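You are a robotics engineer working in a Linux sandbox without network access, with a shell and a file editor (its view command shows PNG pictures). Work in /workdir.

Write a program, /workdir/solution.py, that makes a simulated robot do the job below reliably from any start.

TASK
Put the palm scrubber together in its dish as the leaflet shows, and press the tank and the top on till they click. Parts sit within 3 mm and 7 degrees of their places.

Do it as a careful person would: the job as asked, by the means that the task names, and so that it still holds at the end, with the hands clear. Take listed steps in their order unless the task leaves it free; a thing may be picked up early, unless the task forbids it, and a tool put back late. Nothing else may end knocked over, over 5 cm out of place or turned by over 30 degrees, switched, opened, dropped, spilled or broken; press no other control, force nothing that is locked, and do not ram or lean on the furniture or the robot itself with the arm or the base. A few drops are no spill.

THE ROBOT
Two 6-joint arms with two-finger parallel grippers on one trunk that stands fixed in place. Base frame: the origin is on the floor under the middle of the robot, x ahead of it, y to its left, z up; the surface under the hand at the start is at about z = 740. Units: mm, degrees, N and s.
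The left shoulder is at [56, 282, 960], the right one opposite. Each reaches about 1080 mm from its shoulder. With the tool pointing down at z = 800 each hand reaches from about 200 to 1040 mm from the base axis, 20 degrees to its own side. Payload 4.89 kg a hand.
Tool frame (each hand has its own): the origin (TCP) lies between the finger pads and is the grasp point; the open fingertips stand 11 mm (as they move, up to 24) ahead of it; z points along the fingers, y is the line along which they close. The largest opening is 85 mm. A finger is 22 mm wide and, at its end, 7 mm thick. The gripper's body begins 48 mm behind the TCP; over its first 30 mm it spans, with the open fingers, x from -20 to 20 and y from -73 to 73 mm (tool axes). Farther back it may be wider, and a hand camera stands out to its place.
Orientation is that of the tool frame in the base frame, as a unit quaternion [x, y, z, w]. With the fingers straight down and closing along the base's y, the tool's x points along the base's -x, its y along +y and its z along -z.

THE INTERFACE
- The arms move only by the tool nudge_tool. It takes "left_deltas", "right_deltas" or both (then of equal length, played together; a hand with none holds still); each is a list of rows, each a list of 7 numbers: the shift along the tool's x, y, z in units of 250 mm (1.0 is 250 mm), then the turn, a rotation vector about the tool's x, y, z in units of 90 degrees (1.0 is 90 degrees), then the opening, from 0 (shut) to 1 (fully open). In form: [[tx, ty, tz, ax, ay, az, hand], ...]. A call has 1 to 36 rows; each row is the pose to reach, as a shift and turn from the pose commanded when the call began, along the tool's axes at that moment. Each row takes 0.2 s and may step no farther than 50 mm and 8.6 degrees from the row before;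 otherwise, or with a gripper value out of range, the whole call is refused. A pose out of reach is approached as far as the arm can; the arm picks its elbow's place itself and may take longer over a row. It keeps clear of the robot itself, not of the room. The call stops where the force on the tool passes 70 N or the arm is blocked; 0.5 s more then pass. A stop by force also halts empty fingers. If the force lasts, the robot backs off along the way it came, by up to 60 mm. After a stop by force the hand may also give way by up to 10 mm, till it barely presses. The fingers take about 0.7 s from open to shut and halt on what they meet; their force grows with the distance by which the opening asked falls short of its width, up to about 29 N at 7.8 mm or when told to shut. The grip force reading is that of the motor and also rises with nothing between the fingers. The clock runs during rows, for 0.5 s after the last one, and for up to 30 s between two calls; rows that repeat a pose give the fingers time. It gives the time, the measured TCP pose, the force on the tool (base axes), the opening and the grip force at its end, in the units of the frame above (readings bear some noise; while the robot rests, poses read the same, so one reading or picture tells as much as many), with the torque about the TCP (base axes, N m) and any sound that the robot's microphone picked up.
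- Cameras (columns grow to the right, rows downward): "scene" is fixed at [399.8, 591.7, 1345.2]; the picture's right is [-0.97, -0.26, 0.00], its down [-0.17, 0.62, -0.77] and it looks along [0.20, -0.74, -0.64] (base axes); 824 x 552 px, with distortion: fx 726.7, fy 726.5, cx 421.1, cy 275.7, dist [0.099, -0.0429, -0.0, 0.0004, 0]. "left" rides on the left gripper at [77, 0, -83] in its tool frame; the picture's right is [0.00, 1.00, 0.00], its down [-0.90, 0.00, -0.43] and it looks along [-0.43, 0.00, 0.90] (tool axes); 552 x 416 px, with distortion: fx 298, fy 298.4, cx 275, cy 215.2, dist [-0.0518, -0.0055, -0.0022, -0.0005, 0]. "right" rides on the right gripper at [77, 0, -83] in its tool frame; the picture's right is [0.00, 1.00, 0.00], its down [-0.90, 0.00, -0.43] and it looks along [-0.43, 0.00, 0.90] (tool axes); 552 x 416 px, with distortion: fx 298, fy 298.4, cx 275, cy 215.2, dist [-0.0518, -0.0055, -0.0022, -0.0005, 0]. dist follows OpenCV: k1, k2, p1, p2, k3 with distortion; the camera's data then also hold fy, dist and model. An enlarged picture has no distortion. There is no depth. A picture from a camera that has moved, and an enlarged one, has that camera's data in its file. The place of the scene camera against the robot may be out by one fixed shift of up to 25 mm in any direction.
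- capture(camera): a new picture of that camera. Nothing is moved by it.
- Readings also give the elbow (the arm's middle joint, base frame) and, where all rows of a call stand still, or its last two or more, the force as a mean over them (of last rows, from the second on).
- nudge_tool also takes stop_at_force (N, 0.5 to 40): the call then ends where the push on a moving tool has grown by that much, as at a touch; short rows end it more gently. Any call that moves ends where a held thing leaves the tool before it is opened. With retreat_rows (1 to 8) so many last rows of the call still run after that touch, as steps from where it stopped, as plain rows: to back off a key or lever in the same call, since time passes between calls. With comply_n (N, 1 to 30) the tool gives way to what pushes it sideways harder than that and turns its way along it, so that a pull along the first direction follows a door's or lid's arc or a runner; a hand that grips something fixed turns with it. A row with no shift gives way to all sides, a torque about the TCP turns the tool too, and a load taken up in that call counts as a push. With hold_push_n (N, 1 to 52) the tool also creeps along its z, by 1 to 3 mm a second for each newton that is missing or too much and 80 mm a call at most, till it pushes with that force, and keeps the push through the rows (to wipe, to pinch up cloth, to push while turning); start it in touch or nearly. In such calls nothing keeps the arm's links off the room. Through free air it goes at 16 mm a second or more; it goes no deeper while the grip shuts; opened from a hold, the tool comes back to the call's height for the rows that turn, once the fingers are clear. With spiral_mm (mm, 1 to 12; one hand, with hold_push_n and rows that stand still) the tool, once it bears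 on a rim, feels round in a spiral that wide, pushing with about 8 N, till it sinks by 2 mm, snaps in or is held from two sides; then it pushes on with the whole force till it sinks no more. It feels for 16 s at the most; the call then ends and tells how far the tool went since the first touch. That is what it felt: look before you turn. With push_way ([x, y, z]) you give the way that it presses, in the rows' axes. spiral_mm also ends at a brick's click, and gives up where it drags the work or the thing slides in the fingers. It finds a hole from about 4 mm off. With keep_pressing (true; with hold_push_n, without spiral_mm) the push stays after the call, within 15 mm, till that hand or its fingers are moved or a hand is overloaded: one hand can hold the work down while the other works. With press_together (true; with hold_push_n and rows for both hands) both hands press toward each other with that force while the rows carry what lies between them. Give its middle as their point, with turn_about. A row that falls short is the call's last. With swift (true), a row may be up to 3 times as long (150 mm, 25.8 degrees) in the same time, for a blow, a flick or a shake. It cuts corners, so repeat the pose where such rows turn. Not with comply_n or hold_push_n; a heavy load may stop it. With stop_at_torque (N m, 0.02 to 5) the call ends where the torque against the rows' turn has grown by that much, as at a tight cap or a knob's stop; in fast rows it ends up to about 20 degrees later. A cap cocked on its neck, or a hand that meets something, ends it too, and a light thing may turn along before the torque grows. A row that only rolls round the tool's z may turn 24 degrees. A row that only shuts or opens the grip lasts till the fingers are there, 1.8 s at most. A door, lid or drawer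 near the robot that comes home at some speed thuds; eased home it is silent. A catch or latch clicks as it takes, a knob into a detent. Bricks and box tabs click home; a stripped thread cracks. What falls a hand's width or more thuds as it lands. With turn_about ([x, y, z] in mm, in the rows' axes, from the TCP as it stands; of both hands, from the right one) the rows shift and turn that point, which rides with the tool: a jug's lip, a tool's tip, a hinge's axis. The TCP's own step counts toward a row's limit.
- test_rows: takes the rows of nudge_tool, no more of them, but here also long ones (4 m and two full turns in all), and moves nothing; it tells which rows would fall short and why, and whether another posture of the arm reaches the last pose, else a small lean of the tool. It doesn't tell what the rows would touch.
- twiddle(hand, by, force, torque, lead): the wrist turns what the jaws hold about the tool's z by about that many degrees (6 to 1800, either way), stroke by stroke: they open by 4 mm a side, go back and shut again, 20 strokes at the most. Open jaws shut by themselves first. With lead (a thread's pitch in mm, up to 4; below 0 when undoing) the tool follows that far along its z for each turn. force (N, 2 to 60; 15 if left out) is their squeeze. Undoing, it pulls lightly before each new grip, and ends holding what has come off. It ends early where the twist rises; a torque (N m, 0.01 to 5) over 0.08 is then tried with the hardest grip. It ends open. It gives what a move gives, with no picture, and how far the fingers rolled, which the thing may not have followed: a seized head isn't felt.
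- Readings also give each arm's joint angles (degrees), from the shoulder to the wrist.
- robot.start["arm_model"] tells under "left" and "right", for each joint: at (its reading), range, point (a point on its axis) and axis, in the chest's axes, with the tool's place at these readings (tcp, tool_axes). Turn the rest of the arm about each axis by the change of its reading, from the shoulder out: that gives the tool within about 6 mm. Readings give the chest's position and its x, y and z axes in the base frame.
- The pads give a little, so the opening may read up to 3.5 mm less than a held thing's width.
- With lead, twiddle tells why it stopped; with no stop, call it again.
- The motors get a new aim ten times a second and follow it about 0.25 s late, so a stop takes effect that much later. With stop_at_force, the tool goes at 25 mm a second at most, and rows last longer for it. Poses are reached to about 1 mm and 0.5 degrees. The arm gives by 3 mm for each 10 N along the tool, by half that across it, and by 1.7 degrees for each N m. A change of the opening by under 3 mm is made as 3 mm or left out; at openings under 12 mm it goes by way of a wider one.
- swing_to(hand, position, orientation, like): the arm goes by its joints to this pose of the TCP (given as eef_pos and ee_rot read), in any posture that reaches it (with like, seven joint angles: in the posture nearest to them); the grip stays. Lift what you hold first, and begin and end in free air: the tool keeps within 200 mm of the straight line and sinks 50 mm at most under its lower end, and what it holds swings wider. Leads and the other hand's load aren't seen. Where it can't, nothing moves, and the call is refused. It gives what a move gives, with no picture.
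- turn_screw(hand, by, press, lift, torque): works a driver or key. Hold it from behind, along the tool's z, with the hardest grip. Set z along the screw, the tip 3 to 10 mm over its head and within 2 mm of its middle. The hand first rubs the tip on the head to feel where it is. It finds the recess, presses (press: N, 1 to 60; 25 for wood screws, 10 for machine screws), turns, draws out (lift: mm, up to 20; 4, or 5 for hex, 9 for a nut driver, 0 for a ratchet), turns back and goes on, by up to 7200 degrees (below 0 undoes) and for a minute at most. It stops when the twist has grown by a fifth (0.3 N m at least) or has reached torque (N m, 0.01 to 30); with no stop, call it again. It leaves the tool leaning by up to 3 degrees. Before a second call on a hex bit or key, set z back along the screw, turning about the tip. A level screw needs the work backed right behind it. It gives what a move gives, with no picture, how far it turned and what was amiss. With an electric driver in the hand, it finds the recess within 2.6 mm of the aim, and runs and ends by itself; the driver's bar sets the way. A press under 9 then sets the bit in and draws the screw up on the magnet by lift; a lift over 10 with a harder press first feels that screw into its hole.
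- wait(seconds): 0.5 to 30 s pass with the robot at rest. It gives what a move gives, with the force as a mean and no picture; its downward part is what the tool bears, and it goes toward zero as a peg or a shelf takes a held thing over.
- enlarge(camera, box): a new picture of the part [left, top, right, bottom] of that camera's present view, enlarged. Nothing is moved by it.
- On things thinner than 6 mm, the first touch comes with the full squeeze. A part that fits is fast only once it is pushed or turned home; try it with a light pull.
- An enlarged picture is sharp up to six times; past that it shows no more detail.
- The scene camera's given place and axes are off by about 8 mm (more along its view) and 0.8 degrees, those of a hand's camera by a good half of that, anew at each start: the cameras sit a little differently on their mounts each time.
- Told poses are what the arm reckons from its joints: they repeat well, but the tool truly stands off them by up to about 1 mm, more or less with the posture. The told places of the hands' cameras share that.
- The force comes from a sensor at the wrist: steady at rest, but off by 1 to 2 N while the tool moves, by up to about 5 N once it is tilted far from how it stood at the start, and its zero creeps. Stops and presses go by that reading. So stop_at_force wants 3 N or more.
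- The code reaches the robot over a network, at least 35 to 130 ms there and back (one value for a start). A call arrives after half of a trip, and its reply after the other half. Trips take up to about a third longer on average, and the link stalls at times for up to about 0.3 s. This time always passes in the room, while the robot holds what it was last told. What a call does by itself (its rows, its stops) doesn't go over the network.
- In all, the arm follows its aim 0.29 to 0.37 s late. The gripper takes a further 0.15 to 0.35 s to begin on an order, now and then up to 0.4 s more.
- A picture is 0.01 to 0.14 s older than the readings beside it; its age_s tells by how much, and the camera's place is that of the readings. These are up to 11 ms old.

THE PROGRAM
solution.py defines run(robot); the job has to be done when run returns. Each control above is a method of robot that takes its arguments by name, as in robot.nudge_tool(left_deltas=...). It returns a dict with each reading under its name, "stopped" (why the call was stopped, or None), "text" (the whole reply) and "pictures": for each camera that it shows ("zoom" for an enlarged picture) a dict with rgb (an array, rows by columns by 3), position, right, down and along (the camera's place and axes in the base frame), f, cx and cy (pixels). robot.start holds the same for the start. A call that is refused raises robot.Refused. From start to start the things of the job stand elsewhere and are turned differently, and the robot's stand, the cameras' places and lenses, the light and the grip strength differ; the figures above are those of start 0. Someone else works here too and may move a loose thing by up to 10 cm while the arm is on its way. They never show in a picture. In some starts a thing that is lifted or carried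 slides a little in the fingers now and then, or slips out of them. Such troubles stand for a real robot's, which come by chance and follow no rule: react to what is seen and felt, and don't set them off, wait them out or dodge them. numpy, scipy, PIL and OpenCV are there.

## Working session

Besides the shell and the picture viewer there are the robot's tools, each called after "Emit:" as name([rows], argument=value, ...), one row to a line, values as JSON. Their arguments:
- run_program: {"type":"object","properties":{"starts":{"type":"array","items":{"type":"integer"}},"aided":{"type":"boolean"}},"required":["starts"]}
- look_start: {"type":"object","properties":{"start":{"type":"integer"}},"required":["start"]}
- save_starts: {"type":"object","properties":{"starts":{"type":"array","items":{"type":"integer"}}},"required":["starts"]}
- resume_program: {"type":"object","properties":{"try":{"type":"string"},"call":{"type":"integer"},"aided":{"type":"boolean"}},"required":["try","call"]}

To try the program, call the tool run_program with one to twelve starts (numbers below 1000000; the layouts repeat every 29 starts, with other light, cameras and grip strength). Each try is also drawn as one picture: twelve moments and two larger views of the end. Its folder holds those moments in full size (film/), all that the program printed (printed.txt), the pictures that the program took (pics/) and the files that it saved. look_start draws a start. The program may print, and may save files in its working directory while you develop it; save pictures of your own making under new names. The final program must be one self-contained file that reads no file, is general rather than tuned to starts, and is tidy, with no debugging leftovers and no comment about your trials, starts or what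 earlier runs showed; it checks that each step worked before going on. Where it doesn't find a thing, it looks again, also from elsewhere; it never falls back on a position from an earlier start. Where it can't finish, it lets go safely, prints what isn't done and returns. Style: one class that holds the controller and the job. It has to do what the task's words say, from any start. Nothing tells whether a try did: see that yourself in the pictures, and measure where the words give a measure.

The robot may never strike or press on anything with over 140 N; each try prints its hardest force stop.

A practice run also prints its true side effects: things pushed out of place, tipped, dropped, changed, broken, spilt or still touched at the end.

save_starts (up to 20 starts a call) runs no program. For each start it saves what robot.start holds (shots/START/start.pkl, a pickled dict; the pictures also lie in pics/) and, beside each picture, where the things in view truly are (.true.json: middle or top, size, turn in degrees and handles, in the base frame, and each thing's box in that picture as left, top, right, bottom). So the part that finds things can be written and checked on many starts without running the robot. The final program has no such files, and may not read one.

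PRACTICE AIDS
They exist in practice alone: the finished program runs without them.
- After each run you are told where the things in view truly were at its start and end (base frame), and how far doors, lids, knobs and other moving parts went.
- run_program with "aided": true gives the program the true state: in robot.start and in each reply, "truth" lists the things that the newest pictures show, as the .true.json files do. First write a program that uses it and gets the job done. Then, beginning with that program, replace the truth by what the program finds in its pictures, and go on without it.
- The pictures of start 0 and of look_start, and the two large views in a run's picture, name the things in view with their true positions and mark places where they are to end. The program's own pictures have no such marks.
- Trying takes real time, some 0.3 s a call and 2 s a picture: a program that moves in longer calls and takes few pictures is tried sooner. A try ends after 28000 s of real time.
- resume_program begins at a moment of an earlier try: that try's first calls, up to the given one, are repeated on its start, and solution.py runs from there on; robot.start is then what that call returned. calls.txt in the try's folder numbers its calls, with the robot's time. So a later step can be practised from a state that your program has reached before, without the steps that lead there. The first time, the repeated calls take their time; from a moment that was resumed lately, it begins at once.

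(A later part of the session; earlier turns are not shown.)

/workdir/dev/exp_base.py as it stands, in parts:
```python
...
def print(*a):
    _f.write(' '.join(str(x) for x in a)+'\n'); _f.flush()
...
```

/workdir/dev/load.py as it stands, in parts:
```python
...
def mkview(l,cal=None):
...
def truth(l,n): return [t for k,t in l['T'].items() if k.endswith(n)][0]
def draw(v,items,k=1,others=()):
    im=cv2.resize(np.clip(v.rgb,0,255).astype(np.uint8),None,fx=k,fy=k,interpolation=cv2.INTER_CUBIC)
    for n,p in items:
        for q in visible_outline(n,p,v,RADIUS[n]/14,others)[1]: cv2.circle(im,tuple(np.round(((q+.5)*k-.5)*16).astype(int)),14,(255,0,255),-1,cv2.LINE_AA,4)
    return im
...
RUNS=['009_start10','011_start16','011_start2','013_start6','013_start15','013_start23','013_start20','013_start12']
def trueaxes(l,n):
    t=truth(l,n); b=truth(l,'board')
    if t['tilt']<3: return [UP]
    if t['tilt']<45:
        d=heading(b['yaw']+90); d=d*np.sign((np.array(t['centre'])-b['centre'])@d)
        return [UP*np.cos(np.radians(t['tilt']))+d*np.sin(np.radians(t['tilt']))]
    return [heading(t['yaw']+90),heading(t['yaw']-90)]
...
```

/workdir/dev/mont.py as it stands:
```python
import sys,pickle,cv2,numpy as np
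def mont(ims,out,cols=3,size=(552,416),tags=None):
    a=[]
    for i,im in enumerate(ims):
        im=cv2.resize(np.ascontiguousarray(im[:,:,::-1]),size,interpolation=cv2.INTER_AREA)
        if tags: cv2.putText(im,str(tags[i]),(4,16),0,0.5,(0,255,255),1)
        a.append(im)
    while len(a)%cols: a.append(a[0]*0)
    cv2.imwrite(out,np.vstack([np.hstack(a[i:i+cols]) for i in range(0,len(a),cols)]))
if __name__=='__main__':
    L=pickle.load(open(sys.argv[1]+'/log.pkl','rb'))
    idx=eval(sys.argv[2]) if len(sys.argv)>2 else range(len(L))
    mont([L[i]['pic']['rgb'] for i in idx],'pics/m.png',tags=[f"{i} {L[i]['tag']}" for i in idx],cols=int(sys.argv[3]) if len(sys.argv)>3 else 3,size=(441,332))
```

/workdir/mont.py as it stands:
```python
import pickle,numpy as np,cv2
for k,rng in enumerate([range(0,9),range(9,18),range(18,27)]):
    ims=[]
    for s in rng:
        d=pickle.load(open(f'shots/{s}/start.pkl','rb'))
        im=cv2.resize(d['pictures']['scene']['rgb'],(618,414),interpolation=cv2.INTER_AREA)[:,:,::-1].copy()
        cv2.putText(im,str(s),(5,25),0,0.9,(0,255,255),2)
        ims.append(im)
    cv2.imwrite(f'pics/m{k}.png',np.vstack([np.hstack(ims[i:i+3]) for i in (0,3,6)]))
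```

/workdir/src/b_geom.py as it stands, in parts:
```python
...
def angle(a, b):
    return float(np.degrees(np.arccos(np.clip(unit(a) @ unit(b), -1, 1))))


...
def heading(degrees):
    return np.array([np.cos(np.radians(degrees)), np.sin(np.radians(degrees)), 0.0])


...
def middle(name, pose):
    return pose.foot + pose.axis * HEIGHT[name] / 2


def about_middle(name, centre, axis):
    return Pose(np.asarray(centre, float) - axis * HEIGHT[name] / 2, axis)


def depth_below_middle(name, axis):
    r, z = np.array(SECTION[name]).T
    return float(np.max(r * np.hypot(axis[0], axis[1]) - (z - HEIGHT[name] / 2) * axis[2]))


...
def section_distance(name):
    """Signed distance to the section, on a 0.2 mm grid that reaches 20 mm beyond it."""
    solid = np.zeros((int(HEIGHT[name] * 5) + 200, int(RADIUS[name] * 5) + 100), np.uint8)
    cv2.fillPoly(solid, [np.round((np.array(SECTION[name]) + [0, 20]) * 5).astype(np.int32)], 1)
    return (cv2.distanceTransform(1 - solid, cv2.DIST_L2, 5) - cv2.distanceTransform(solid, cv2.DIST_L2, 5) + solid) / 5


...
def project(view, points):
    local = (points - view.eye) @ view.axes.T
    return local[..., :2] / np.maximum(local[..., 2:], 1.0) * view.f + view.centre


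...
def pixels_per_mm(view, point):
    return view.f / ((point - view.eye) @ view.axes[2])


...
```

```bash
cd /workdir && cat dev/load.py && cat dev/t2.py && cat dev/exp_base.py && cat dev/exp_collect.py && ls runs && nproc
```

```text
import glob,pickle,sys,time
sys.path.insert(0,'/workdir/dev')
from mont import mont
for _f in sorted(glob.glob('/workdir/src/*.py')): exec(compile(open(_f).read(),_f,'exec'))
np.set_printoptions(precision=2,suppress=True,linewidth=160)
def mkview(l,cal=None):
    p=l['pic']; h=l['cam']; axes=np.array([p['right'],p['down'],p['along']]); axes=Rotation.from_matrix(axes).as_matrix()
    rgb=p['rgb'].astype(np.float32); sm=blur(rgb,1.0)
    v=SimpleNamespace(rgb=rgb,told=(np.array(p['position']),axes),eye=np.array(p['position']),axes=axes,f=p['f'],centre=np.array([p['cx'],p['cy']]),
        gradient=[cv2.Sobel(sm,-1,1,0)/8,cv2.Sobel(sm,-1,0,1)/8],tool=None,hand=h)
    if h!='scene':
        v.tool=(np.array(l['read'][h+'_eef_pos']),Rotation.from_quat(l['read'][h+'_ee_rot']).as_matrix()); v.opening=l['read'][h+'_grip_width']
    if cal is not None: setcal(v,cal)
    return v
def setcal(v,cal):
    v.eye=v.told[0]+cal[:3]@v.told[1]; v.axes=Rotation.from_rotvec(cal[3:]).as_matrix().T@v.told[1]
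def truth(l,n): return [t for k,t in l['T'].items() if k.endswith(n)][0]
def draw(v,items,k=1,others=()):
    im=cv2.resize(np.clip(v.rgb,0,255).astype(np.uint8),None,fx=k,fy=k,interpolation=cv2.INTER_CUBIC)
    for n,p in items:
        for q in visible_outline(n,p,v,RADIUS[n]/14,others)[1]: cv2.circle(im,tuple(np.round(((q+.5)*k-.5)*16).astype(int)),14,(255,0,255),-1,cv2.LINE_AA,4)
    return im
from scipy.optimize import least_squares
RUNS=['009_start10','011_start16','011_start2','013_start6','013_start15','013_start23','013_start20','013_start12']
def trueaxes(l,n):
    t=truth(l,n); b=truth(l,'board')
    if t['tilt']<3: return [UP]
    if t['tilt']<45:
        d=heading(b['yaw']+90); d=d*np.sign((np.array(t['centre'])-b['centre'])@d)
        return [UP*np.cos(np.radians(t['tilt']))+d*np.sin(np.radians(t['tilt']))]
    return [heading(t['yaw']+90),heading(t['yaw']-90)]
def solvecal(views,poses,z=None,scale=False):
    C=np.array([v.told[1]@(middle('dish',p)-v.told[0]) for v,p in zip(views,poses)]); A=np.array([v.told[1]@p.axis for v,p in zip(views,poses)])
    def res(x):
        R=Rotation.from_rotvec(x[3:6]).as_matrix(); out=[]
        ax=unit([x[9],x[10],1])
        for v,c,a in zip(views,C,A):
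            e=(R.T@(v.told[1]@(x[6:9]-v.told[0])-x[:3])-c*(1+x[11]))@frame(unit(c),[1,0,0])
            out.append(np.r_[e/[.15,.15,.4],np.degrees(R.T@v.told[1]@ax-a)[:2]/.4])
        return np.r_[np.ravel(out),x[:3]/5,x[3:6]/.01,x[11]/(0.01 if scale else 1e-5)]
    r=least_squares(res,np.r_[np.zeros(6),middle('dish',poses[0]),0,0,0],x_scale='jac')
    return r.x,r.fun[:5*len(views)].reshape(-1,5)*[.15,.15,.4,.4,.4]
exec(open('dev/load.py').read())
cals={}
for d in RUNS:
    L=[l for l in pickle.load(open(f'runs/{d}/log.pkl','rb')) if l['tag']=='cal dish']
    V=[mkview(l) for l in L]; P=[];S=[]
    t0=time.time()
    for l,v in zip(L,V):
        p,s=max((fit('dish',q,[v],(3,2,1.2,.7,.4,.4)) for q in slide('dish',[about_middle('dish',truth(l,'dish')['centre'],a) for a in directions(15,15)],v,15)[:2]),key=lambda r:r[1]); P.append(p); S+=s
    x,r=solvecal(V,P,scale=True); cals[d]=(L[0]['cam'],x[:6])
    print(d,'sup',np.array(S),'t',x[:3],'w',np.degrees(x[3:6]),'\n   dish err',x[6:9]-truth(L[0],'dish')['centre'],'tilt',np.degrees(x[9:11]),'scale %.4f'%x[11],'rms',r.std(0),round(time.time()-t0,1))
pickle.dump(cals,open('dev/cals.pkl','wb'))
import numpy as np, cv2, pickle
from scipy.spatial.transform import Rotation as Rot
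DOWN=np.diag([-1.,1,-1])
def down(yaw=0,pitch=0,roll=0):
    return Rot.from_euler('z',yaw,degrees=True).as_matrix()@DOWN@Rot.from_euler('yx',[pitch,roll],degrees=True).as_matrix()
def tip(w):
    s=w/114-0.094
    return 11+57*(np.sqrt(1-s*s)-0.759)
_f=open('out.txt','w')
def print(*a):
    _f.write(' '.join(str(x) for x in a)+'\n'); _f.flush()
class X:
    def __init__(s,robot):
        s.r=robot; s.last=robot.start; s.open={'left':85,'right':85}; s.log=[]; s.cmd={h:s.pose(h) for h in ('left','right')}
        s.T={t['name']:t for t in robot.start.get('truth',[])}
    def upd(s,r):
        s.last={**s.last,**r}
        for t in r.get('truth',[]): s.T[t['name']]=t
        return r
    def pose(s,h):
        return np.array(s.last[h+'_eef_pos']),Rot.from_quat(s.last[h+'_ee_rot']).as_matrix()
    def move(s,h,p=None,R=None,w=None,step=30,hold=0,v=True,**kw):
        p0,R0=s.pose(h)
        if w is not None: s.open[h]=w
        d=np.zeros(3) if p is None else R0.T@(np.array(p,float)-p0)
        a=np.zeros(3) if R is None else np.degrees(Rot.from_matrix(R0.T@R).as_rotvec())
        n=min(36-hold,max(1,int(np.ceil(max(np.linalg.norm(d)/step,np.linalg.norm(a)/8)))))
        rows=[[*(d*k/n/250),*(a*k/n/90),s.open[h]/85] for k in range(1,n+1)]
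        rows+=[rows[-1]]*hold
        r=s.upd(s.r.nudge_tool(**{h+'_deltas':rows},**kw))
        s.cmd[h]=s.pose(h) if r['stopped'] or 'hold_push_n' in kw or 'commanded' in r['text'] else (p0 if p is None else np.array(p,float),R0 if R is None else R)
        if v or r['stopped'] or 'commanded' in r['text']: print('t',r['t'],'to',None if p is None else np.round(p,1),'w',w,kw or '','->',r[h+'_eef_pos'],r[h+'_ee_rot'],'F',r[h+'_force'],'w',r[h+'_grip_width'],r[h+'_grip_force'],[l[:110] for l in r['text'].split('\n') if not l.startswith(('left_','right_','chest','t:','left joints','right joints'))])
        return r
    def snap(s,cam,box=None,tag=''):
        r=s.upd(s.r.capture(camera=cam) if box is None else s.r.enlarge(camera=cam,box=[float(b) for b in box]))
        p=r['pictures'][cam if box is None else 'zoom']
        s.log.append(dict(cam=cam,tag=tag,pic=p,read={k:v for k,v in s.last.items() if k not in('pictures','text','truth')},T=dict(s.T)))
        return r
    def zoom(s,cam,P,half,tag=''):
        if cam=='scene': c=s.r.start['pictures']['scene']; pos,ax=c['position'],np.array([c['right'],c['down'],c['along']])
        else:
            c=s.r.start['pictures'][cam]; p,R=s.pose(cam); pos=p+R@[77,0,-83]; ax=np.array([[0,1,0],[-.9,0,-.43],[-.43,0,.9]])@R.T
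        d=ax@(np.array(P)-pos); u=c['cx']+c['f']*d[0]/d[2]; v=c['cy']+c['f']*d[1]/d[2]; k=c['f']*half/d[2]
        H,W=c['rgb'].shape[:2]; k=min(max(k,35),200); u=np.clip(u,k*1.33+.01,W-k*1.33-.01); v=np.clip(v,k+.01,H-k-.01)
        return s.snap(cam,[u-k*1.33,v-k,u+k*1.33,v+k],tag)
    def c(s,n): return np.array([t for k,t in s.T.items() if k.endswith(n)][0]['centre'])
    def save(s): pickle.dump(s.log,open('log.pkl','wb'))
    def show(s,*ns):
        for n in ns:
            t=[t for k,t in s.T.items() if k.endswith(n)][0]; print('   TRUE',n,t['centre'],t['size'],t['tilt'],t['foot_top_z'])
    def fine(s,h,p,R,n=6,D=None,tol=0.3):
        p=np.array(p,float); E=[]
        s.move(h,p,R,v=False)
        D=np.array([0,4,4.]) if D is None else np.array(D,float)
        for i in range(n):
            p0,R0=s.pose(h)
            rows=[[*(R0.T@(p+D*k-p0)/250),0,0,0,s.open[h]/85] for k in (1,1,.5,0,0)]
            s.upd(s.r.nudge_tool(**{h+'_deltas':rows}))
            e=s.pose(h)[0]-p; E.append(np.round(e,1).tolist())
            if np.hypot(*e[:2])<tol: break
        print('  fine',E)
def run(robot):
    x=X(robot)
    x.snap('scene')
    D=x.c('dish'); h='left' if D[1]>0 else 'right'; o='right' if h=='left' else 'left'
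    sg={'left':1,'right':-1}
    x.move(o,[450,430*sg[o],1050],down(),v=False,step=45)
    P=np.array([x.c(n) for n in ['dish','head','valve','seal','tank','spring','top']])
    B=(P.min(0)+P.max(0))/2
    x.move(h,[B[0]-38,B[1],1118],down(),v=False,step=45)
    x.snap(h,tag='survey')
    for v in (0,130):
        for u in (16,186,356): x.snap(h,[u,v,u+180,v+136],'tile')
    def look(h,C,R,off,dist):
        # the part is seen at tool-frame ray 'off' from the camera
        d=R@np.array([off[0],off[1],1.]); d/=np.linalg.norm(d)
        p=C-d*dist-R@[77,0,-83]
        x.move(h,p,R,v=False,step=40)
    for R,off,dist in [(down(),(-.3,-.35),250),(down(),(-.3,.35),250),(down(65),(-.3,0),235),(down(0,22),(-.3,0),260),(down(-65),(-.3,0),235),(down(0,0,20),(-.2,0),260),(down(0,0,-20),(-.2,0),260),(down(),(-.1,0),330)]:
        look(h,x.c('dish'),R,off,dist); x.zoom(h,x.c('dish'),58,'cal dish')
    for n in sorted(['head','valve','seal','tank','spring','top'],key=lambda n:-sg[h]*x.c(n)[1]):
        C=x.c(n)
        if np.hypot(C[0]-60,C[1]-420*sg[h])>850:
            x.move(h,[450,430*sg[h],1050],down(),v=False,step=45); h,o=o,h
        for off in [(-.25,-.33),(-.25,.33)]:
            look(h,x.c(n),down(),off,245); x.zoom(h,x.c(n),48,'look '+n)
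    def put(n,w,gz,seat,clear,off=0,pitch=0,wo=None,wr=None):
        x.move(h,[*x.pose(h)[0][:2],900],v=False)
        R=down(0,pitch)
        for z in (900,845):
            C=x.c(n); C[2]=753
            x.move(h,[*C[:2],z],down(),w=wo or w+16,v=False); x.zoom(h,C,48,'pre '+n)
        k=np.array([0,off,gz])-R@[11*np.sign(pitch)*-1,0,tip(w)]
        x.fine(h,C+k+[0,0,25],R)
        x.move(h,C+k,step=10,v=False)
        x.move(h,w=0); x.zoom(h,C+[0,0,gz],45,'grip '+n); x.show(n)
        k=x.pose(h)[0]-C
        if not off: k[1]=0
        else: k[1]=24.5-x.last[h+'_grip_width']/2
        D=x.c('dish' if n=='head' else 'head'); D[2]=753
        t=D+k+[0,0,seat]
        x.move(h,[*(C+k)[:2],t[2]+clear+15],v=False)
        x.move(h,t+[45,0,clear+15],v=False);x.zoom(h,D+[0,0,seat],50,'target '+n);x.zoom(h,x.c(n),40,'held '+n)
        x.fine(h,t+[0,0,clear+3],R);x.zoom(h,D+[0,0,seat+clear+gz],45,'hover '+n); x.show(n)
        x.move(h,x.pose(h)[0]-[0,0,clear+8],step=3,stop_at_force=4); x.zoom(h,x.c(n),45,'down '+n); x.show(n,'dish')
        if off: x.zoom('scene',x.c(n),45,'down '+n)
        x.move(h,w=wr or w+10)
        if off:
            x.zoom(h,x.c(n),45,'open '+n); x.show(n,'valve','head','dish')
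            x.move(h,x.pose(h)[0]+[0,2,1])
        x.move(h,t+[0,0,60],v=False); x.zoom(h,D+[0,0,seat+10],55,'after '+n);x.show(n,'valve','dish')
    if SEAL:
        put('head',54,21,6,16)
        put('valve',12,14,33,13)
        pitch=0
        put('seal',9,1.5,40,14,off=19.8 if not pitch else 21,pitch=pitch,wo=18,wr=13.5 if not pitch else 12.2)
    x.save()
002_start1
004_start5
005_start16
005_start25
006_start10
007_start26
008_start10
009_start10
010_start18
011_start16
011_start2
012_start2
013_start12
013_start15
013_start20
013_start23
013_start6
2
```

```bash
cd /workdir && sed -i 's/for a in directions(15,15)\],v,15)\[:2\]/for a in directions(12,26)],v,20)[:3]/' dev/t2.py && python3 dev/t2.py && cat > dev/t3.py <<'EOF'
exec(open('dev/load.py').read())
cals=pickle.load(open('dev/cals.pkl','rb')); out={}
for n in ['head','valve','seal','tank','spring','top']:
  for d in RUNS:
    L=[l for l in pickle.load(open(f'runs/{d}/log.pkl','rb')) if l['tag']=='look '+n]
    if L[0]['cam']!=cals[d][0]: continue
    V=[mkview(l,cals[d][1]) for l in L]; t=truth(L[-1],n)
    t0=time.time()
    p,s=max((fit(n,about_middle(n,t['centre'],a),V,(3,2,2,1.2,.7,.4,.4)) for a in trueaxes(L[0],n)),key=lambda r:sum(r[1]))
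    print(n,d,'sup',np.array(s),'err',middle(n,p)-t['centre'],'tilt %.1f'%angle(p.axis,UP),t['tilt'],'low %.1f'%(middle(n,p)[2]-depth_below_middle(n,p.axis)),t['foot_top_z'],round(time.time()-t0,2))
    out[n,d]=p
pickle.dump({k:tuple(v) for k,v in out.items()},open('dev/poses.pkl','wb'))
EOF
python3 dev/t3.py
```

```text
009_start10 sup [0.96 0.96 0.95 0.97 0.95 0.97 0.97 0.93] t [-7.52  7.39 -3.69] w [ 0.65 -0.64 -0.12] 
   dish err [0.41 0.56 2.17] tilt [ 0.21 -0.01] scale 0.0042 rms [0.07 0.18 0.22 0.06 0.19] 0.9
011_start16 sup [0.97 0.95 0.93 0.96 0.91 0.97 0.94 0.93] t [-0.27  3.22  1.95] w [-0.32 -0.03 -0.13] 
   dish err [0.16 0.6  1.45] tilt [0.23 0.11] scale 0.0018 rms [0.07 0.11 0.08 0.13 0.21] 0.9
011_start2 sup [0.96 0.96 0.94 0.97 0.9  0.97 0.97 0.93] t [-0.4   3.63  3.96] w [ 0.3   0.1  -0.16] 
   dish err [-0.35  1.22  1.2 ] tilt [0.34 0.01] scale 0.0010 rms [0.1  0.15 0.17 0.08 0.19] 0.9
013_start6 sup [0.47 0.94 0.96 0.95 0.95 0.95 0.97 0.96] t [14.38 -1.83 10.55] w [-0.91 -1.54 -0.16] 
   dish err [-0.11  0.06  1.26] tilt [-14.8    2.93] scale -0.0138 rms [0.53 0.31 4.02 3.81 1.95] 0.9
013_start15 sup [0.96 0.95 0.95 0.93 0.95 0.98 0.97 0.94] t [ 6.23 -2.81 -1.75] w [ 0.14  0.02 -0.14] 
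   dish err [-0.46  0.25  1.33] tilt [0.19 0.05] scale 0.0012 rms [0.12 0.04 0.13 0.05 0.16] 0.9
013_start23 sup [0.97 0.96 0.92 0.93 0.95 0.98 0.94 0.96] t [ 2.12 -6.56 -2.72] w [-0.07  0.21  0.01] 
   dish err [ 0.26 -0.5   0.71] tilt [ 0.21 -0.02] scale 0.0058 rms [0.11 0.1  0.14 0.11 0.21] 0.9
013_start20 sup [0.95 0.96 0.95 0.97 0.94 0.96 0.96 0.92] t [0.56 4.25 1.54] w [-0.21  0.29 -0.59] 
   dish err [-0.37  2.68  0.78] tilt [ 0.31 -0.11] scale 0.0028 rms [0.1  0.23 0.18 0.07 0.18] 0.9
013_start12 sup [0.95 0.96 0.93 0.94 0.95 0.96 0.96 0.94] t [ 6.97 -1.34 -4.36] w [-0.46  0.21 -0.01] 
   dish err [-0.56  0.95  1.33] tilt [ 0.13 -0.  ] scale 0.0022 rms [0.11 0.11 0.16 0.12 0.19] 0.9
head 009_start10 sup [0.96 0.99] err [0.77 0.81 2.52] tilt 0.1 0 low 755.5 [753.0, 793.0] 0.04
head 011_start16 sup [0.91 0.98] err [0.22 0.59 0.99] tilt 0.2 0 low 753.9 [753.0, 793.0] 0.03
head 011_start2 sup [0.96 0.97] err [-0.04  1.21  0.82] tilt 0.1 0 low 753.8 [753.0, 793.0] 0.03
head 013_start6 sup [0.64 0.55] err [-0.37  0.35 -0.25] tilt 2.5 0 low 751.6 [753.0, 793.0] 0.03
head 013_start15 sup [0.9  0.95] err [-0.65  0.59  0.09] tilt 16.7 17 low 741.6 [738.0, 798.0] 0.03
head 013_start23 sup [0.97 0.99] err [-0.39  0.54  0.67] tilt 0.3 0 low 753.5 [753.0, 793.0] 0.03
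head 013_start20 sup [0.97 0.97] err [-0.66  2.63  0.74] tilt 0.3 0 low 753.6 [753.0, 793.0] 0.03
head 013_start12 sup [0.97 0.97] err [-0.53  1.15  1.01] tilt 16.1 16 low 741.7 [739.0, 796.0] 0.03
valve 009_start10 sup [0.96 1.  ] err [0.37 0.62 2.84] tilt 0.1 0 low 756.3 [753.0, 774.0] 0.03
valve 011_start16 sup [1. 1.] err [0.22 0.69 0.67] tilt 0.1 0 low 754.2 [753.0, 774.0] 0.03
valve 011_start2 sup [1. 1.] err [-0.24  0.62  0.39] tilt 0.1 0 low 753.9 [753.0, 774.0] 0.03
valve 013_start6 sup [1.  0.5] err [-0.65 -0.27 -0.89] tilt 90.8 90 low 740.0 [739.0, 756.0] 0.05
valve 013_start15 sup [0.97 0.83] err [-0.38  0.23  0.63] tilt 0.3 0 low 754.1 [753.0, 774.0] 0.03
valve 013_start20 sup [1.   0.99] err [-1.04  2.58  0.41] tilt 89.8 90 low 741.4 [739.0, 756.0] 0.05
valve 013_start12 sup [0.99 1.  ] err [-0.1   0.81  0.05] tilt 0.2 0 low 753.5 [753.0, 774.0] 0.03
seal 009_start10 sup [1. 1.] err [0.8  1.25 2.79] tilt 0.4 0 low 755.6 [753.0, 759.0] 0.03
seal 011_start16 sup [1. 1.] err [0.18 0.74 1.71] tilt 0.4 0 low 754.5 [753.0, 759.0] 0.03
seal 011_start2 sup [0.88 0.83] err [-0.4   0.63  0.62] tilt 1.8 0 low 752.9 [753.0, 759.0] 0.03
seal 013_start6 sup [1.   0.34] err [-0.84  0.81 -0.05] tilt 2.0 0 low 752.1 [753.0, 759.0] 0.03
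seal 013_start15 sup [0.99 0.99] err [-1.07  0.1   0.99] tilt 30.7 30 low 742.3 [741.0, 771.0] 0.03
seal 013_start23 sup [1. 1.] err [-0.41 -0.01  1.71] tilt 26.1 26 low 742.6 [737.0, 772.0] 0.03
seal 013_start20 sup [1. 1.] err [-0.72  2.46  0.67] tilt 0.2 0 low 753.6 [753.0, 759.0] 0.03
seal 013_start12 sup [0.8 1. ] err [-0.35  0.5   0.35] tilt 23.8 24 low 742.0 [741.0, 767.0] 0.03
tank 009_start10 sup [0.75 0.9 ] err [0.47 0.83 2.88] tilt 0.2 0 low 755.8 [753.0, 805.0] 0.04
tank 011_start16 sup [0.9  0.85] err [0.26 0.91 1.25] tilt 90.1 90 low 742.2 [737.0, 795.0] 0.08
tank 011_start2 sup [0.88 0.9 ] err [0.3  0.39 0.34] tilt 0.1 0 low 753.3 [753.0, 805.0] 0.04
tank 013_start6 sup [0.47 0.69] err [0.33 0.18 0.33] tilt 1.6 0 low 752.7 [753.0, 805.0] 0.04
tank 013_start15 sup [0.91 0.92] err [ 0.02 -0.22  1.13] tilt 21.2 21 low 742.1 [738.0, 811.0] 0.04
tank 013_start20 sup [0.9  0.86] err [-0.05  2.55  0.85] tilt 0.2 0 low 753.8 [753.0, 805.0] 0.04
tank 013_start12 sup [0.91 0.93] err [-0.7   0.12  0.75] tilt 0.1 0 low 753.7 [753.0, 805.0] 0.04
spring 009_start10 sup [0.59 0.55] err [ 0.89  0.7  -0.56] tilt 91.2 90 low 740.2 [739.0, 763.0] 0.07
spring 011_start16 sup [0.7  0.71] err [0.24 0.48 0.97] tilt 0.6 0 low 753.9 [753.0, 773.0] 0.03
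spring 011_start2 sup [0.65 0.51] err [ 0.59  0.22 -1.67] tilt 88.4 90 low 739.1 [737.0, 765.0] 0.06
spring 013_start6 sup [0.62 0.5 ] err [ 0.27  0.62 -1.56] tilt 4.7 0 low 750.7 [753.0, 774.0] 0.03
spring 013_start15 sup [0.57 0.61] err [-0.22  0.12 -0.41] tilt 88.7 90 low 740.4 [739.0, 763.0] 0.06
spring 013_start20 sup [0.77 0.4 ] err [-0.22  1.57 -2.31] tilt 0.2 0 low 738.7 [741.0, 761.0] 0.03
spring 013_start12 sup [0.57 0.73] err [-0.68  1.27 -0.32] tilt 2.0 0 low 752.4 [753.0, 773.0] 0.03
top 009_start10 sup [0.97 0.67] err [1.11 1.23 2.32] tilt 0.1 0 low 755.3 [753.0, 783.0] 0.03
top 011_start16 sup [0.93 0.9 ] err [0.36 0.73 0.69] tilt 0.2 0 low 753.6 [753.0, 783.0] 0.03
top 011_start2 sup [0.99 0.95] err [0.52 0.8  0.19] tilt 0.2 0 low 753.1 [753.0, 783.0] 0.03
top 013_start6 sup [0.98 0.33] err [-0.89  0.91  0.46] tilt 1.4 0 low 752.9 [753.0, 783.0] 0.03
top 013_start15 sup [0.96 0.94] err [-0.21  0.16  0.53] tilt 21.8 22 low 742.4 [739.0, 788.0] 0.03
top 013_start20 sup [0.95 0.96] err [0.39 2.36 0.04] tilt 0.1 0 low 753.0 [753.0, 783.0] 0.03
top 013_start12 sup [0.97 0.93] err [-0.96  0.32  0.25] tilt 0.1 0 low 753.2 [753.0, 783.0] 0.03
```

```bash
cd /workdir && cat > dev/t4.py <<'EOF'
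exec(open('dev/load.py').read())
cals=pickle.load(open('dev/cals.pkl','rb')); PS=pickle.load(open('dev/poses.pkl','rb'))
n=sys.argv[1]; ims=[];tags=[]
for d in RUNS:
    if (n,d) not in PS: continue
    L=[l for l in pickle.load(open(f'runs/{d}/log.pkl','rb')) if l['tag']=='look '+n]
    for l in L[:1]:
        v=mkview(l,cals[d][1]); p=Pose(*PS[n,d]); c=project(v,middle(n,p)); h=int(RADIUS[n]*1.7*pixels_per_mm(v,p.foot))
        for it in ([],[(n,p)]):
            im=draw(v,it,3); ims.append(cv2.getRectSubPix(im,(6*h,6*h),tuple(c*3))); tags.append(d)
mont(ims[:12],'pics/m.png',4,(380,380),tags)
EOF
cat dev/mont.py; python3 dev/t4.py spring
```

```text
import sys,pickle,cv2,numpy as np
def mont(ims,out,cols=3,size=(552,416),tags=None):
    a=[]
    for i,im in enumerate(ims):
        im=cv2.resize(np.ascontiguousarray(im[:,:,::-1]),size,interpolation=cv2.INTER_AREA)
        if tags: cv2.putText(im,str(tags[i]),(4,16),0,0.5,(0,255,255),1)
        a.append(im)
    while len(a)%cols: a.append(a[0]*0)
    cv2.imwrite(out,np.vstack([np.hstack(a[i:i+cols]) for i in range(0,len(a),cols)]))
if __name__=='__main__':
    L=pickle.load(open(sys.argv[1]+'/log.pkl','rb'))
    idx=eval(sys.argv[2]) if len(sys.argv)>2 else range(len(L))
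    mont([L[i]['pic']['rgb'] for i in idx],'pics/m.png',tags=[f"{i} {L[i]['tag']}" for i in idx],cols=int(sys.argv[3]) if len(sys.argv)>3 else 3,size=(441,332))
```

View /workdir/pics/m.png

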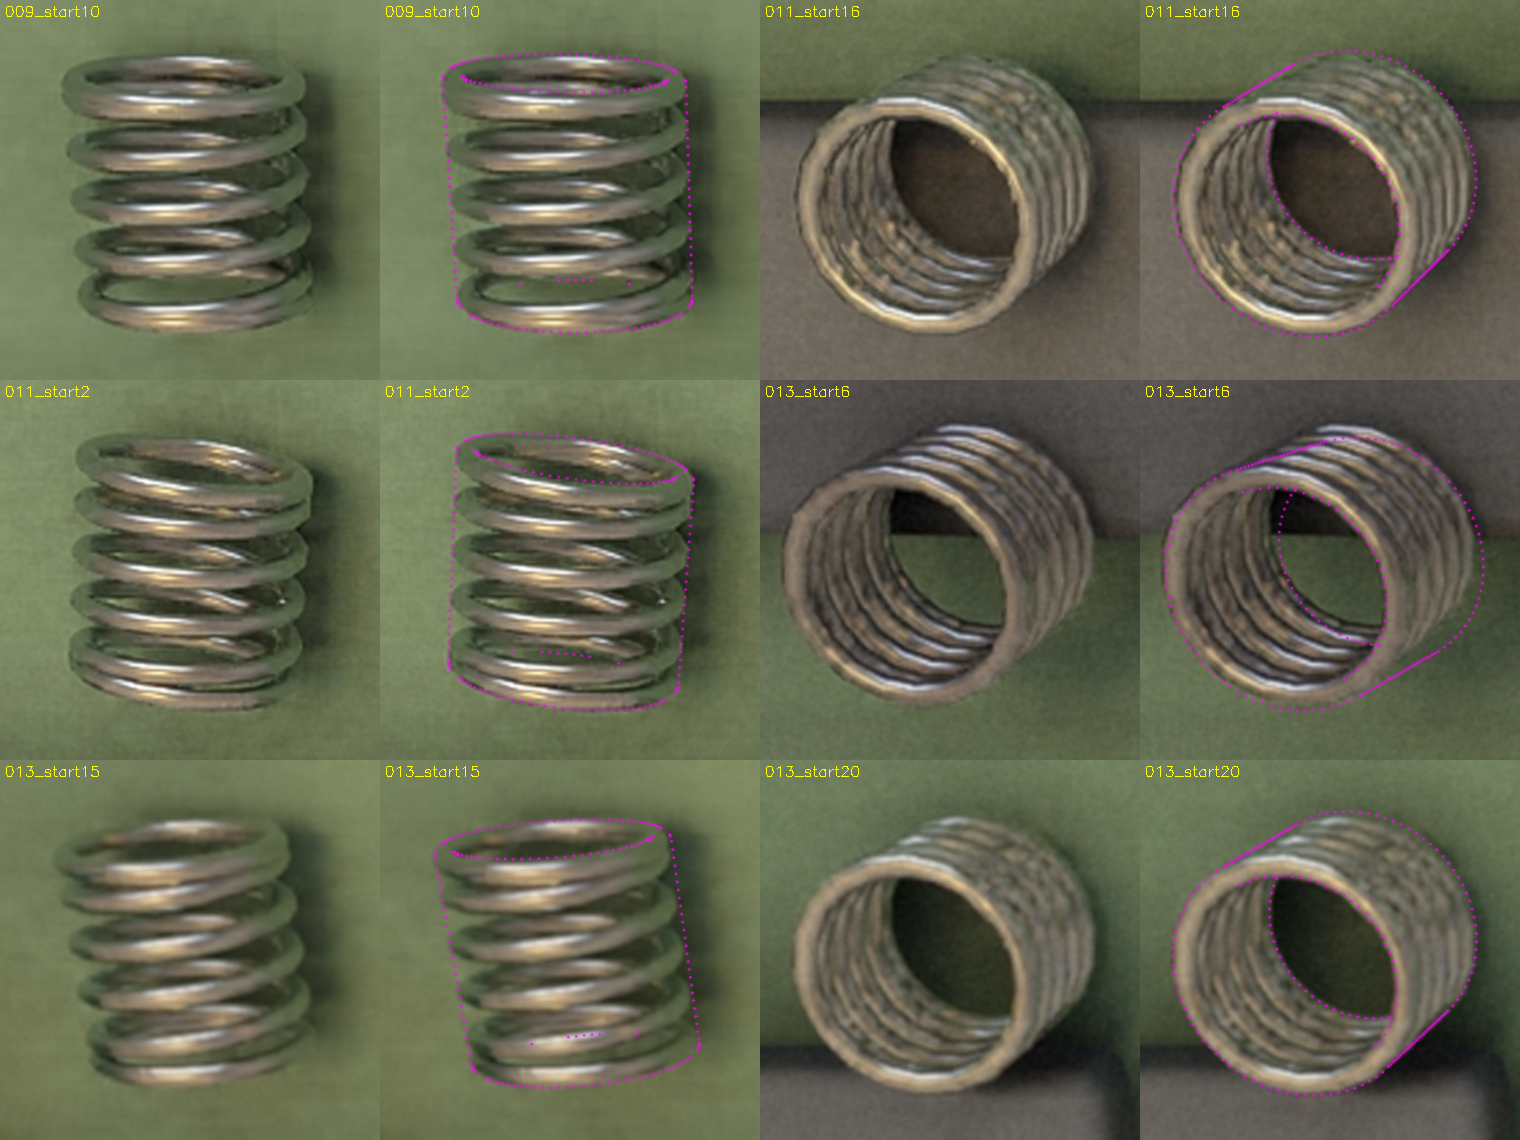

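```bash
cd /workdir && cat > dev/t5.py <<'EOF'
exec(open('dev/load.py').read())
cals=pickle.load(open('dev/cals.pkl','rb')); PS=pickle.load(open('dev/poses.pkl','rb'))
n='spring'; D=[]
for d in RUNS:
    if (n,d) not in PS or d=='013_start6': continue
    L=[l for l in pickle.load(open(f'runs/{d}/log.pkl','rb')) if l['tag']=='look '+n]
    D.append((d,[mkview(l,cals[d][1]) for l in L],Pose(*PS[n,d]),truth(L[0],n)))
def sec(R,w,H):
    k=w*0.586
    return [(R-2*w+k,0),(R-k,0),(R,k),(R,H-k),(R-k,H),(R-2*w+k,H),(R-2*w,H-k),(R-2*w,k)]
res=[]
for R,w,H in product((9.6,9.8,10,10.2),(.9,1,1.1,1.2),(19.5,20,20.5)):
    SECTION[n]=sec(R,w,H); HEIGHT[n]=H; section_distance.cache_clear()
    F=[fit(n,p,V,(2,1.2,1.2,.7,.4,.4)) for d,V,p,t in D]
    res.append((np.mean([s for p,s in F]),R,w,H,np.array([np.mean(s) for p,s in F]),np.array([middle(n,p)[2]-t['centre'][2] for (p,s),(_,_,_,t) in zip(F,D)])))
for r in sorted(res,key=lambda r:-r[0])[:8]: print(*r)
EOF
python3 dev/t5.py
```

```text
0.7314859108664269 9.6 0.9 19.5 [0.58 0.84 0.61 0.65 0.82 0.89] [ 1.01  1.42  0.62  0.8  -0.04  1.09]
0.7061144121933681 9.8 0.9 19.5 [0.59 0.85 0.62 0.68 0.68 0.82] [ 0.5   1.02 -0.22  0.21 -1.9   0.69]
0.7044284531754328 9.6 0.9 20 [0.56 0.82 0.58 0.61 0.79 0.86] [ 0.62  1.15 -0.85  0.32 -0.16  0.94]
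0.6993485897633523 9.8 1 19.5 [0.59 0.83 0.62 0.67 0.66 0.82] [ 0.43  1.05  0.07  0.24 -1.96  0.7 ]
0.6914831764974537 9.6 1 19.5 [0.58 0.76 0.6  0.64 0.74 0.83] [1.11 1.41 0.66 0.8  0.24 1.23]
0.6876036979352628 9.8 1.1 19.5 [0.59 0.77 0.61 0.68 0.73 0.75] [ 0.48  1.02  0.1   0.27 -0.26  1.61]
0.6745465220022524 9.8 0.9 20 [0.59 0.83 0.59 0.62 0.68 0.74] [-0.1   0.98 -1.21  0.02 -2.14  0.25]
0.6706948143061874 9.6 1 20 [0.56 0.76 0.58 0.6  0.72 0.81] [ 0.57  1.23 -0.92  0.41  0.05  1.19]
```

```bash
cd /workdir && sed -i 's/product((9.6,9.8,10,10.2),(.9,1,1.1,1.2),(19.5,20,20.5))/product((9.4,9.5,9.6,9.7),(.7,.8,.9),(18.6,19,19.3,19.6))/' dev/t5.py && python3 dev/t5.py
```

```text
0.7488002786671805 9.6 0.8 19.3 [0.57 0.88 0.59 0.64 0.88 0.93] [1.32 1.27 0.09 0.79 0.18 1.01]
0.7454760081944772 9.6 0.8 19.6 [0.59 0.87 0.58 0.65 0.85 0.92] [ 0.88  1.23 -0.51  0.63  0.08  0.97]
0.7439078382122802 9.6 0.7 19.6 [0.58 0.89 0.59 0.63 0.86 0.91] [ 0.87  1.25 -1.14  0.57  0.16  0.94]
0.7438896658500805 9.5 0.7 19.3 [0.57 0.87 0.58 0.62 0.88 0.94] [1.45 1.37 0.24 1.17 0.23 1.07]
0.7433503299395215 9.6 0.7 19.3 [0.56 0.89 0.6  0.63 0.86 0.92] [1.13 1.36 0.08 0.76 0.18 0.99]
0.7415377708499008 9.5 0.7 19.6 [0.58 0.87 0.57 0.61 0.88 0.94] [ 1.25  1.27 -0.31  0.99  0.2   1.03]
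0.7411201884822133 9.7 0.8 19.3 [0.57 0.88 0.6  0.66 0.85 0.89] [ 0.91  1.18 -0.06  0.38  0.25  0.91]
0.7397024819400038 9.6 0.8 18.6 [0.55 0.87 0.58 0.64 0.87 0.93] [-0.07  1.5  -0.85 -0.12  0.24  1.05]
```

```bash
cd /workdir && python3 - <<'EOF'
import re
s=open('src/a_head.py').read()
s=re.sub(r'    "spring": \[.*\n','    "spring": [(8.5, 0), (9.1, 0), (9.6, 0.5), (9.6, 18.9), (9.1, 19.4), (8.5, 19.4), (8, 18.9), (8, 0.5)],\n',s)
open('src/a_head.py','w').write(s)
EOF
cat > dev/t6.py <<'EOF'
exec(open('dev/load.py').read())
ims=[]
for d in RUNS[:6]:
    L=[l for l in pickle.load(open(f'runs/{d}/log.pkl','rb')) if l['tag']=='survey']
    ims.append(L[0]['pic']['rgb'])
mont(ims,'pics/m.png',3,(552,416),RUNS)
EOF
python3 dev/t6.py
```

```text
(no output)
```

View /workdir/pics/m.png

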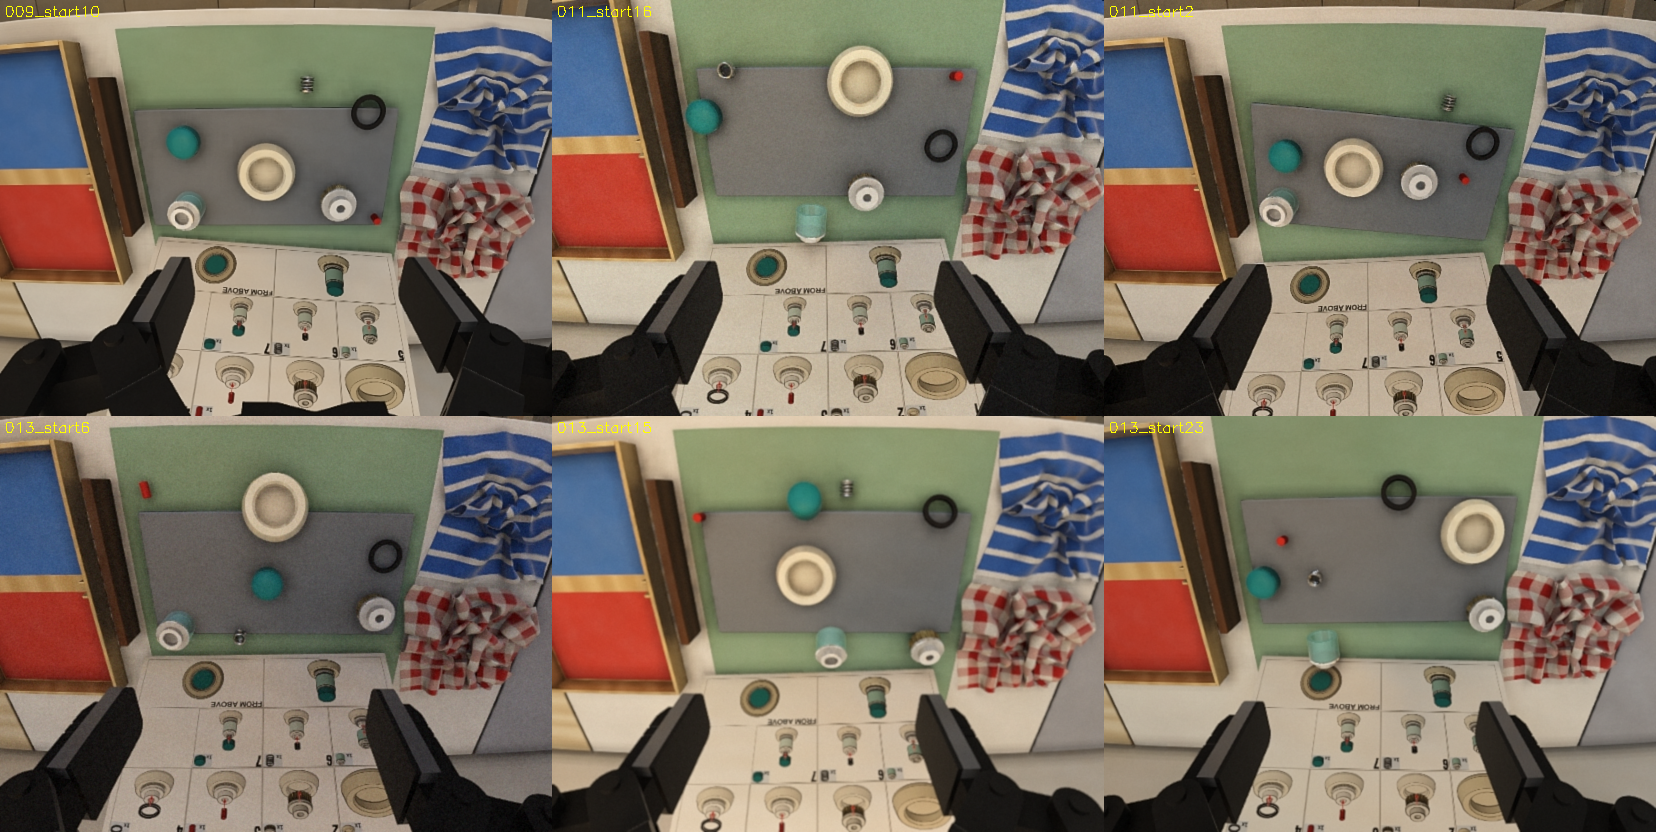

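```bash
cd /workdir && cat > dev/t7.py <<'EOF'
exec(open('dev/load.py').read())
import json
ims=[]
for s in range(29):
    T=json.load(open(glob.glob(f'shots/{s}/pics/*scene.true.json')[0])); T=T if isinstance(T,list) else T['things']
    t=[t for t in T if 'leaflet' in t['name']][0]; b=[t for t in T if 'board' in t['name']][0]
    print(s,t['centre'],t['size'],t['yaw'],t['tilt'],'|',b['centre'],b['yaw'])
    if s in (0,3,16,23):
        st=pickle.load(open(f'shots/{s}/start.pkl','rb')); p=st['pictures']['scene']
        K=np.array([[p['f'],0,p['cx']],[0,p['fy'],p['cy']],[0,0,1]])
        p['rgb']=cv2.undistort(p['rgb'],K,np.array(p['dist']))
        v=mkview(dict(pic=p,cam='scene')); im=p['rgb'].copy()
        a=heading(t['yaw']); n=heading(t['yaw']+90); n*=np.sign(n[0]); f=np.array([*t['centre'][:2],741])-n*96.5
        for lean,col in ((27,(255,0,0)),(36,(0,0,255))):
            top=f+UP*265+n*265*np.tan(np.radians(lean))
            cv2.polylines(im,[project(v,np.array([f+a*210,top+a*210,top-a*210,f-a*210])).round().astype(np.int32)],True,col,1)
        ims.append(im)
mont(ims,'pics/m.png',2,(700,470))
EOF
python3 dev/t7.py
```

```text
0 [896.0, 12.0, 874.0] [420.0, 193.0, 265.0] -88.0 0 | [638.0, 16.0, 747.0] -94.0Traceback (most recent call last):
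  File "/workdir/dev/t7.py", line 6, in <module>
    t=[t for t in T if 'leaflet' in t['name']][0]; b=[t for t in T if 'board' in t['name']][0]
      ~~~~~~~~~~~~~~~~~~~~~~~~~~~~~~~~~~~~~~~~^^^
IndexError: list index out of range
```

View /workdir/pics/m.png

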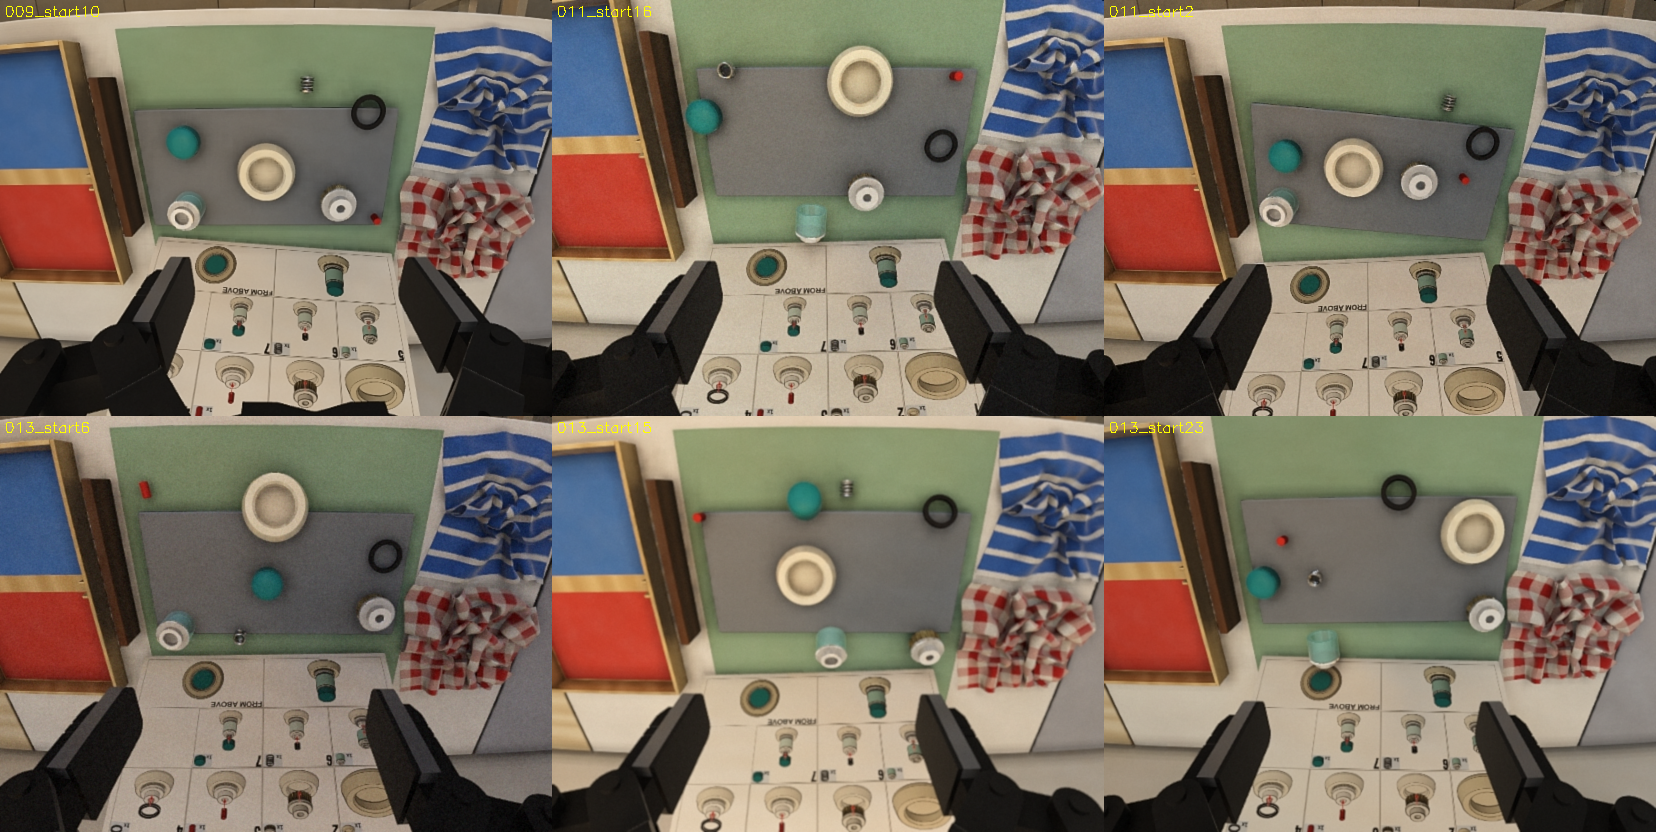

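```bash
cd /workdir && cat >> dev/load.py <<'EOF'
import json
def shot(s):
    T={}
    for f in glob.glob(f'/workdir/shots/{s}/pics/*.true.json'):
        J=json.load(open(f)); J=J if isinstance(J,list) else J['things']
        T.update({t['name']:t for t in J})
    return pickle.load(open(f'/workdir/shots/{s}/start.pkl','rb')),dict(T=T)
EOF
python3 - <<'EOF'
s=open('/workdir/dev/t7.py').read()
a=s.index("    T=json.load"); b=s.index("    print(s,")
s=s[:a]+"    st,T=shot(s)\n    try: t=truth(T,'leaflet'); b=truth(T,'board')\n    except IndexError: continue\n"+s[b:]
s=s.replace("print(s,t['centre'],t['size'],t['yaw'],t['tilt'],'|',b['centre'],b['yaw'])","print(s,np.array(t['centre'][:2])-b['centre'][:2],t['yaw'],b['yaw'],end=' | ')")
open('/workdir/dev/t7.py','w').write(s)
EOF
python3 dev/t7.py
```

```text
0 [258.  -4.] -88.0 -94.0 | 5 [251. -19.] -88.0 -88.0 | 6 [234. -18.] -89.0 -90.0 | 9 [274. -26.] -86.0 -93.0 | 10 [234.   7.] -95.0 -90.0 | 12 [266. -37.] -89.0 -88.0 | 13 [280. -22.] -93.0 -88.0 | 14 [251. -22.] -96.0 -90.0 | 17 [260. -37.] -86.0 -90.0 | 19 [254.   7.] -88.0 -88.0 | 22 [255.   5.] -87.0 -90.0 | 23 [264.   1.] -92.0 -89.0 | 25 [246. -27.] -90.0 -89.0 | 26 [248.  -7.] -89.0 -93.0 | 28 [250. -23.] -83.0 -90.0 | 
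```

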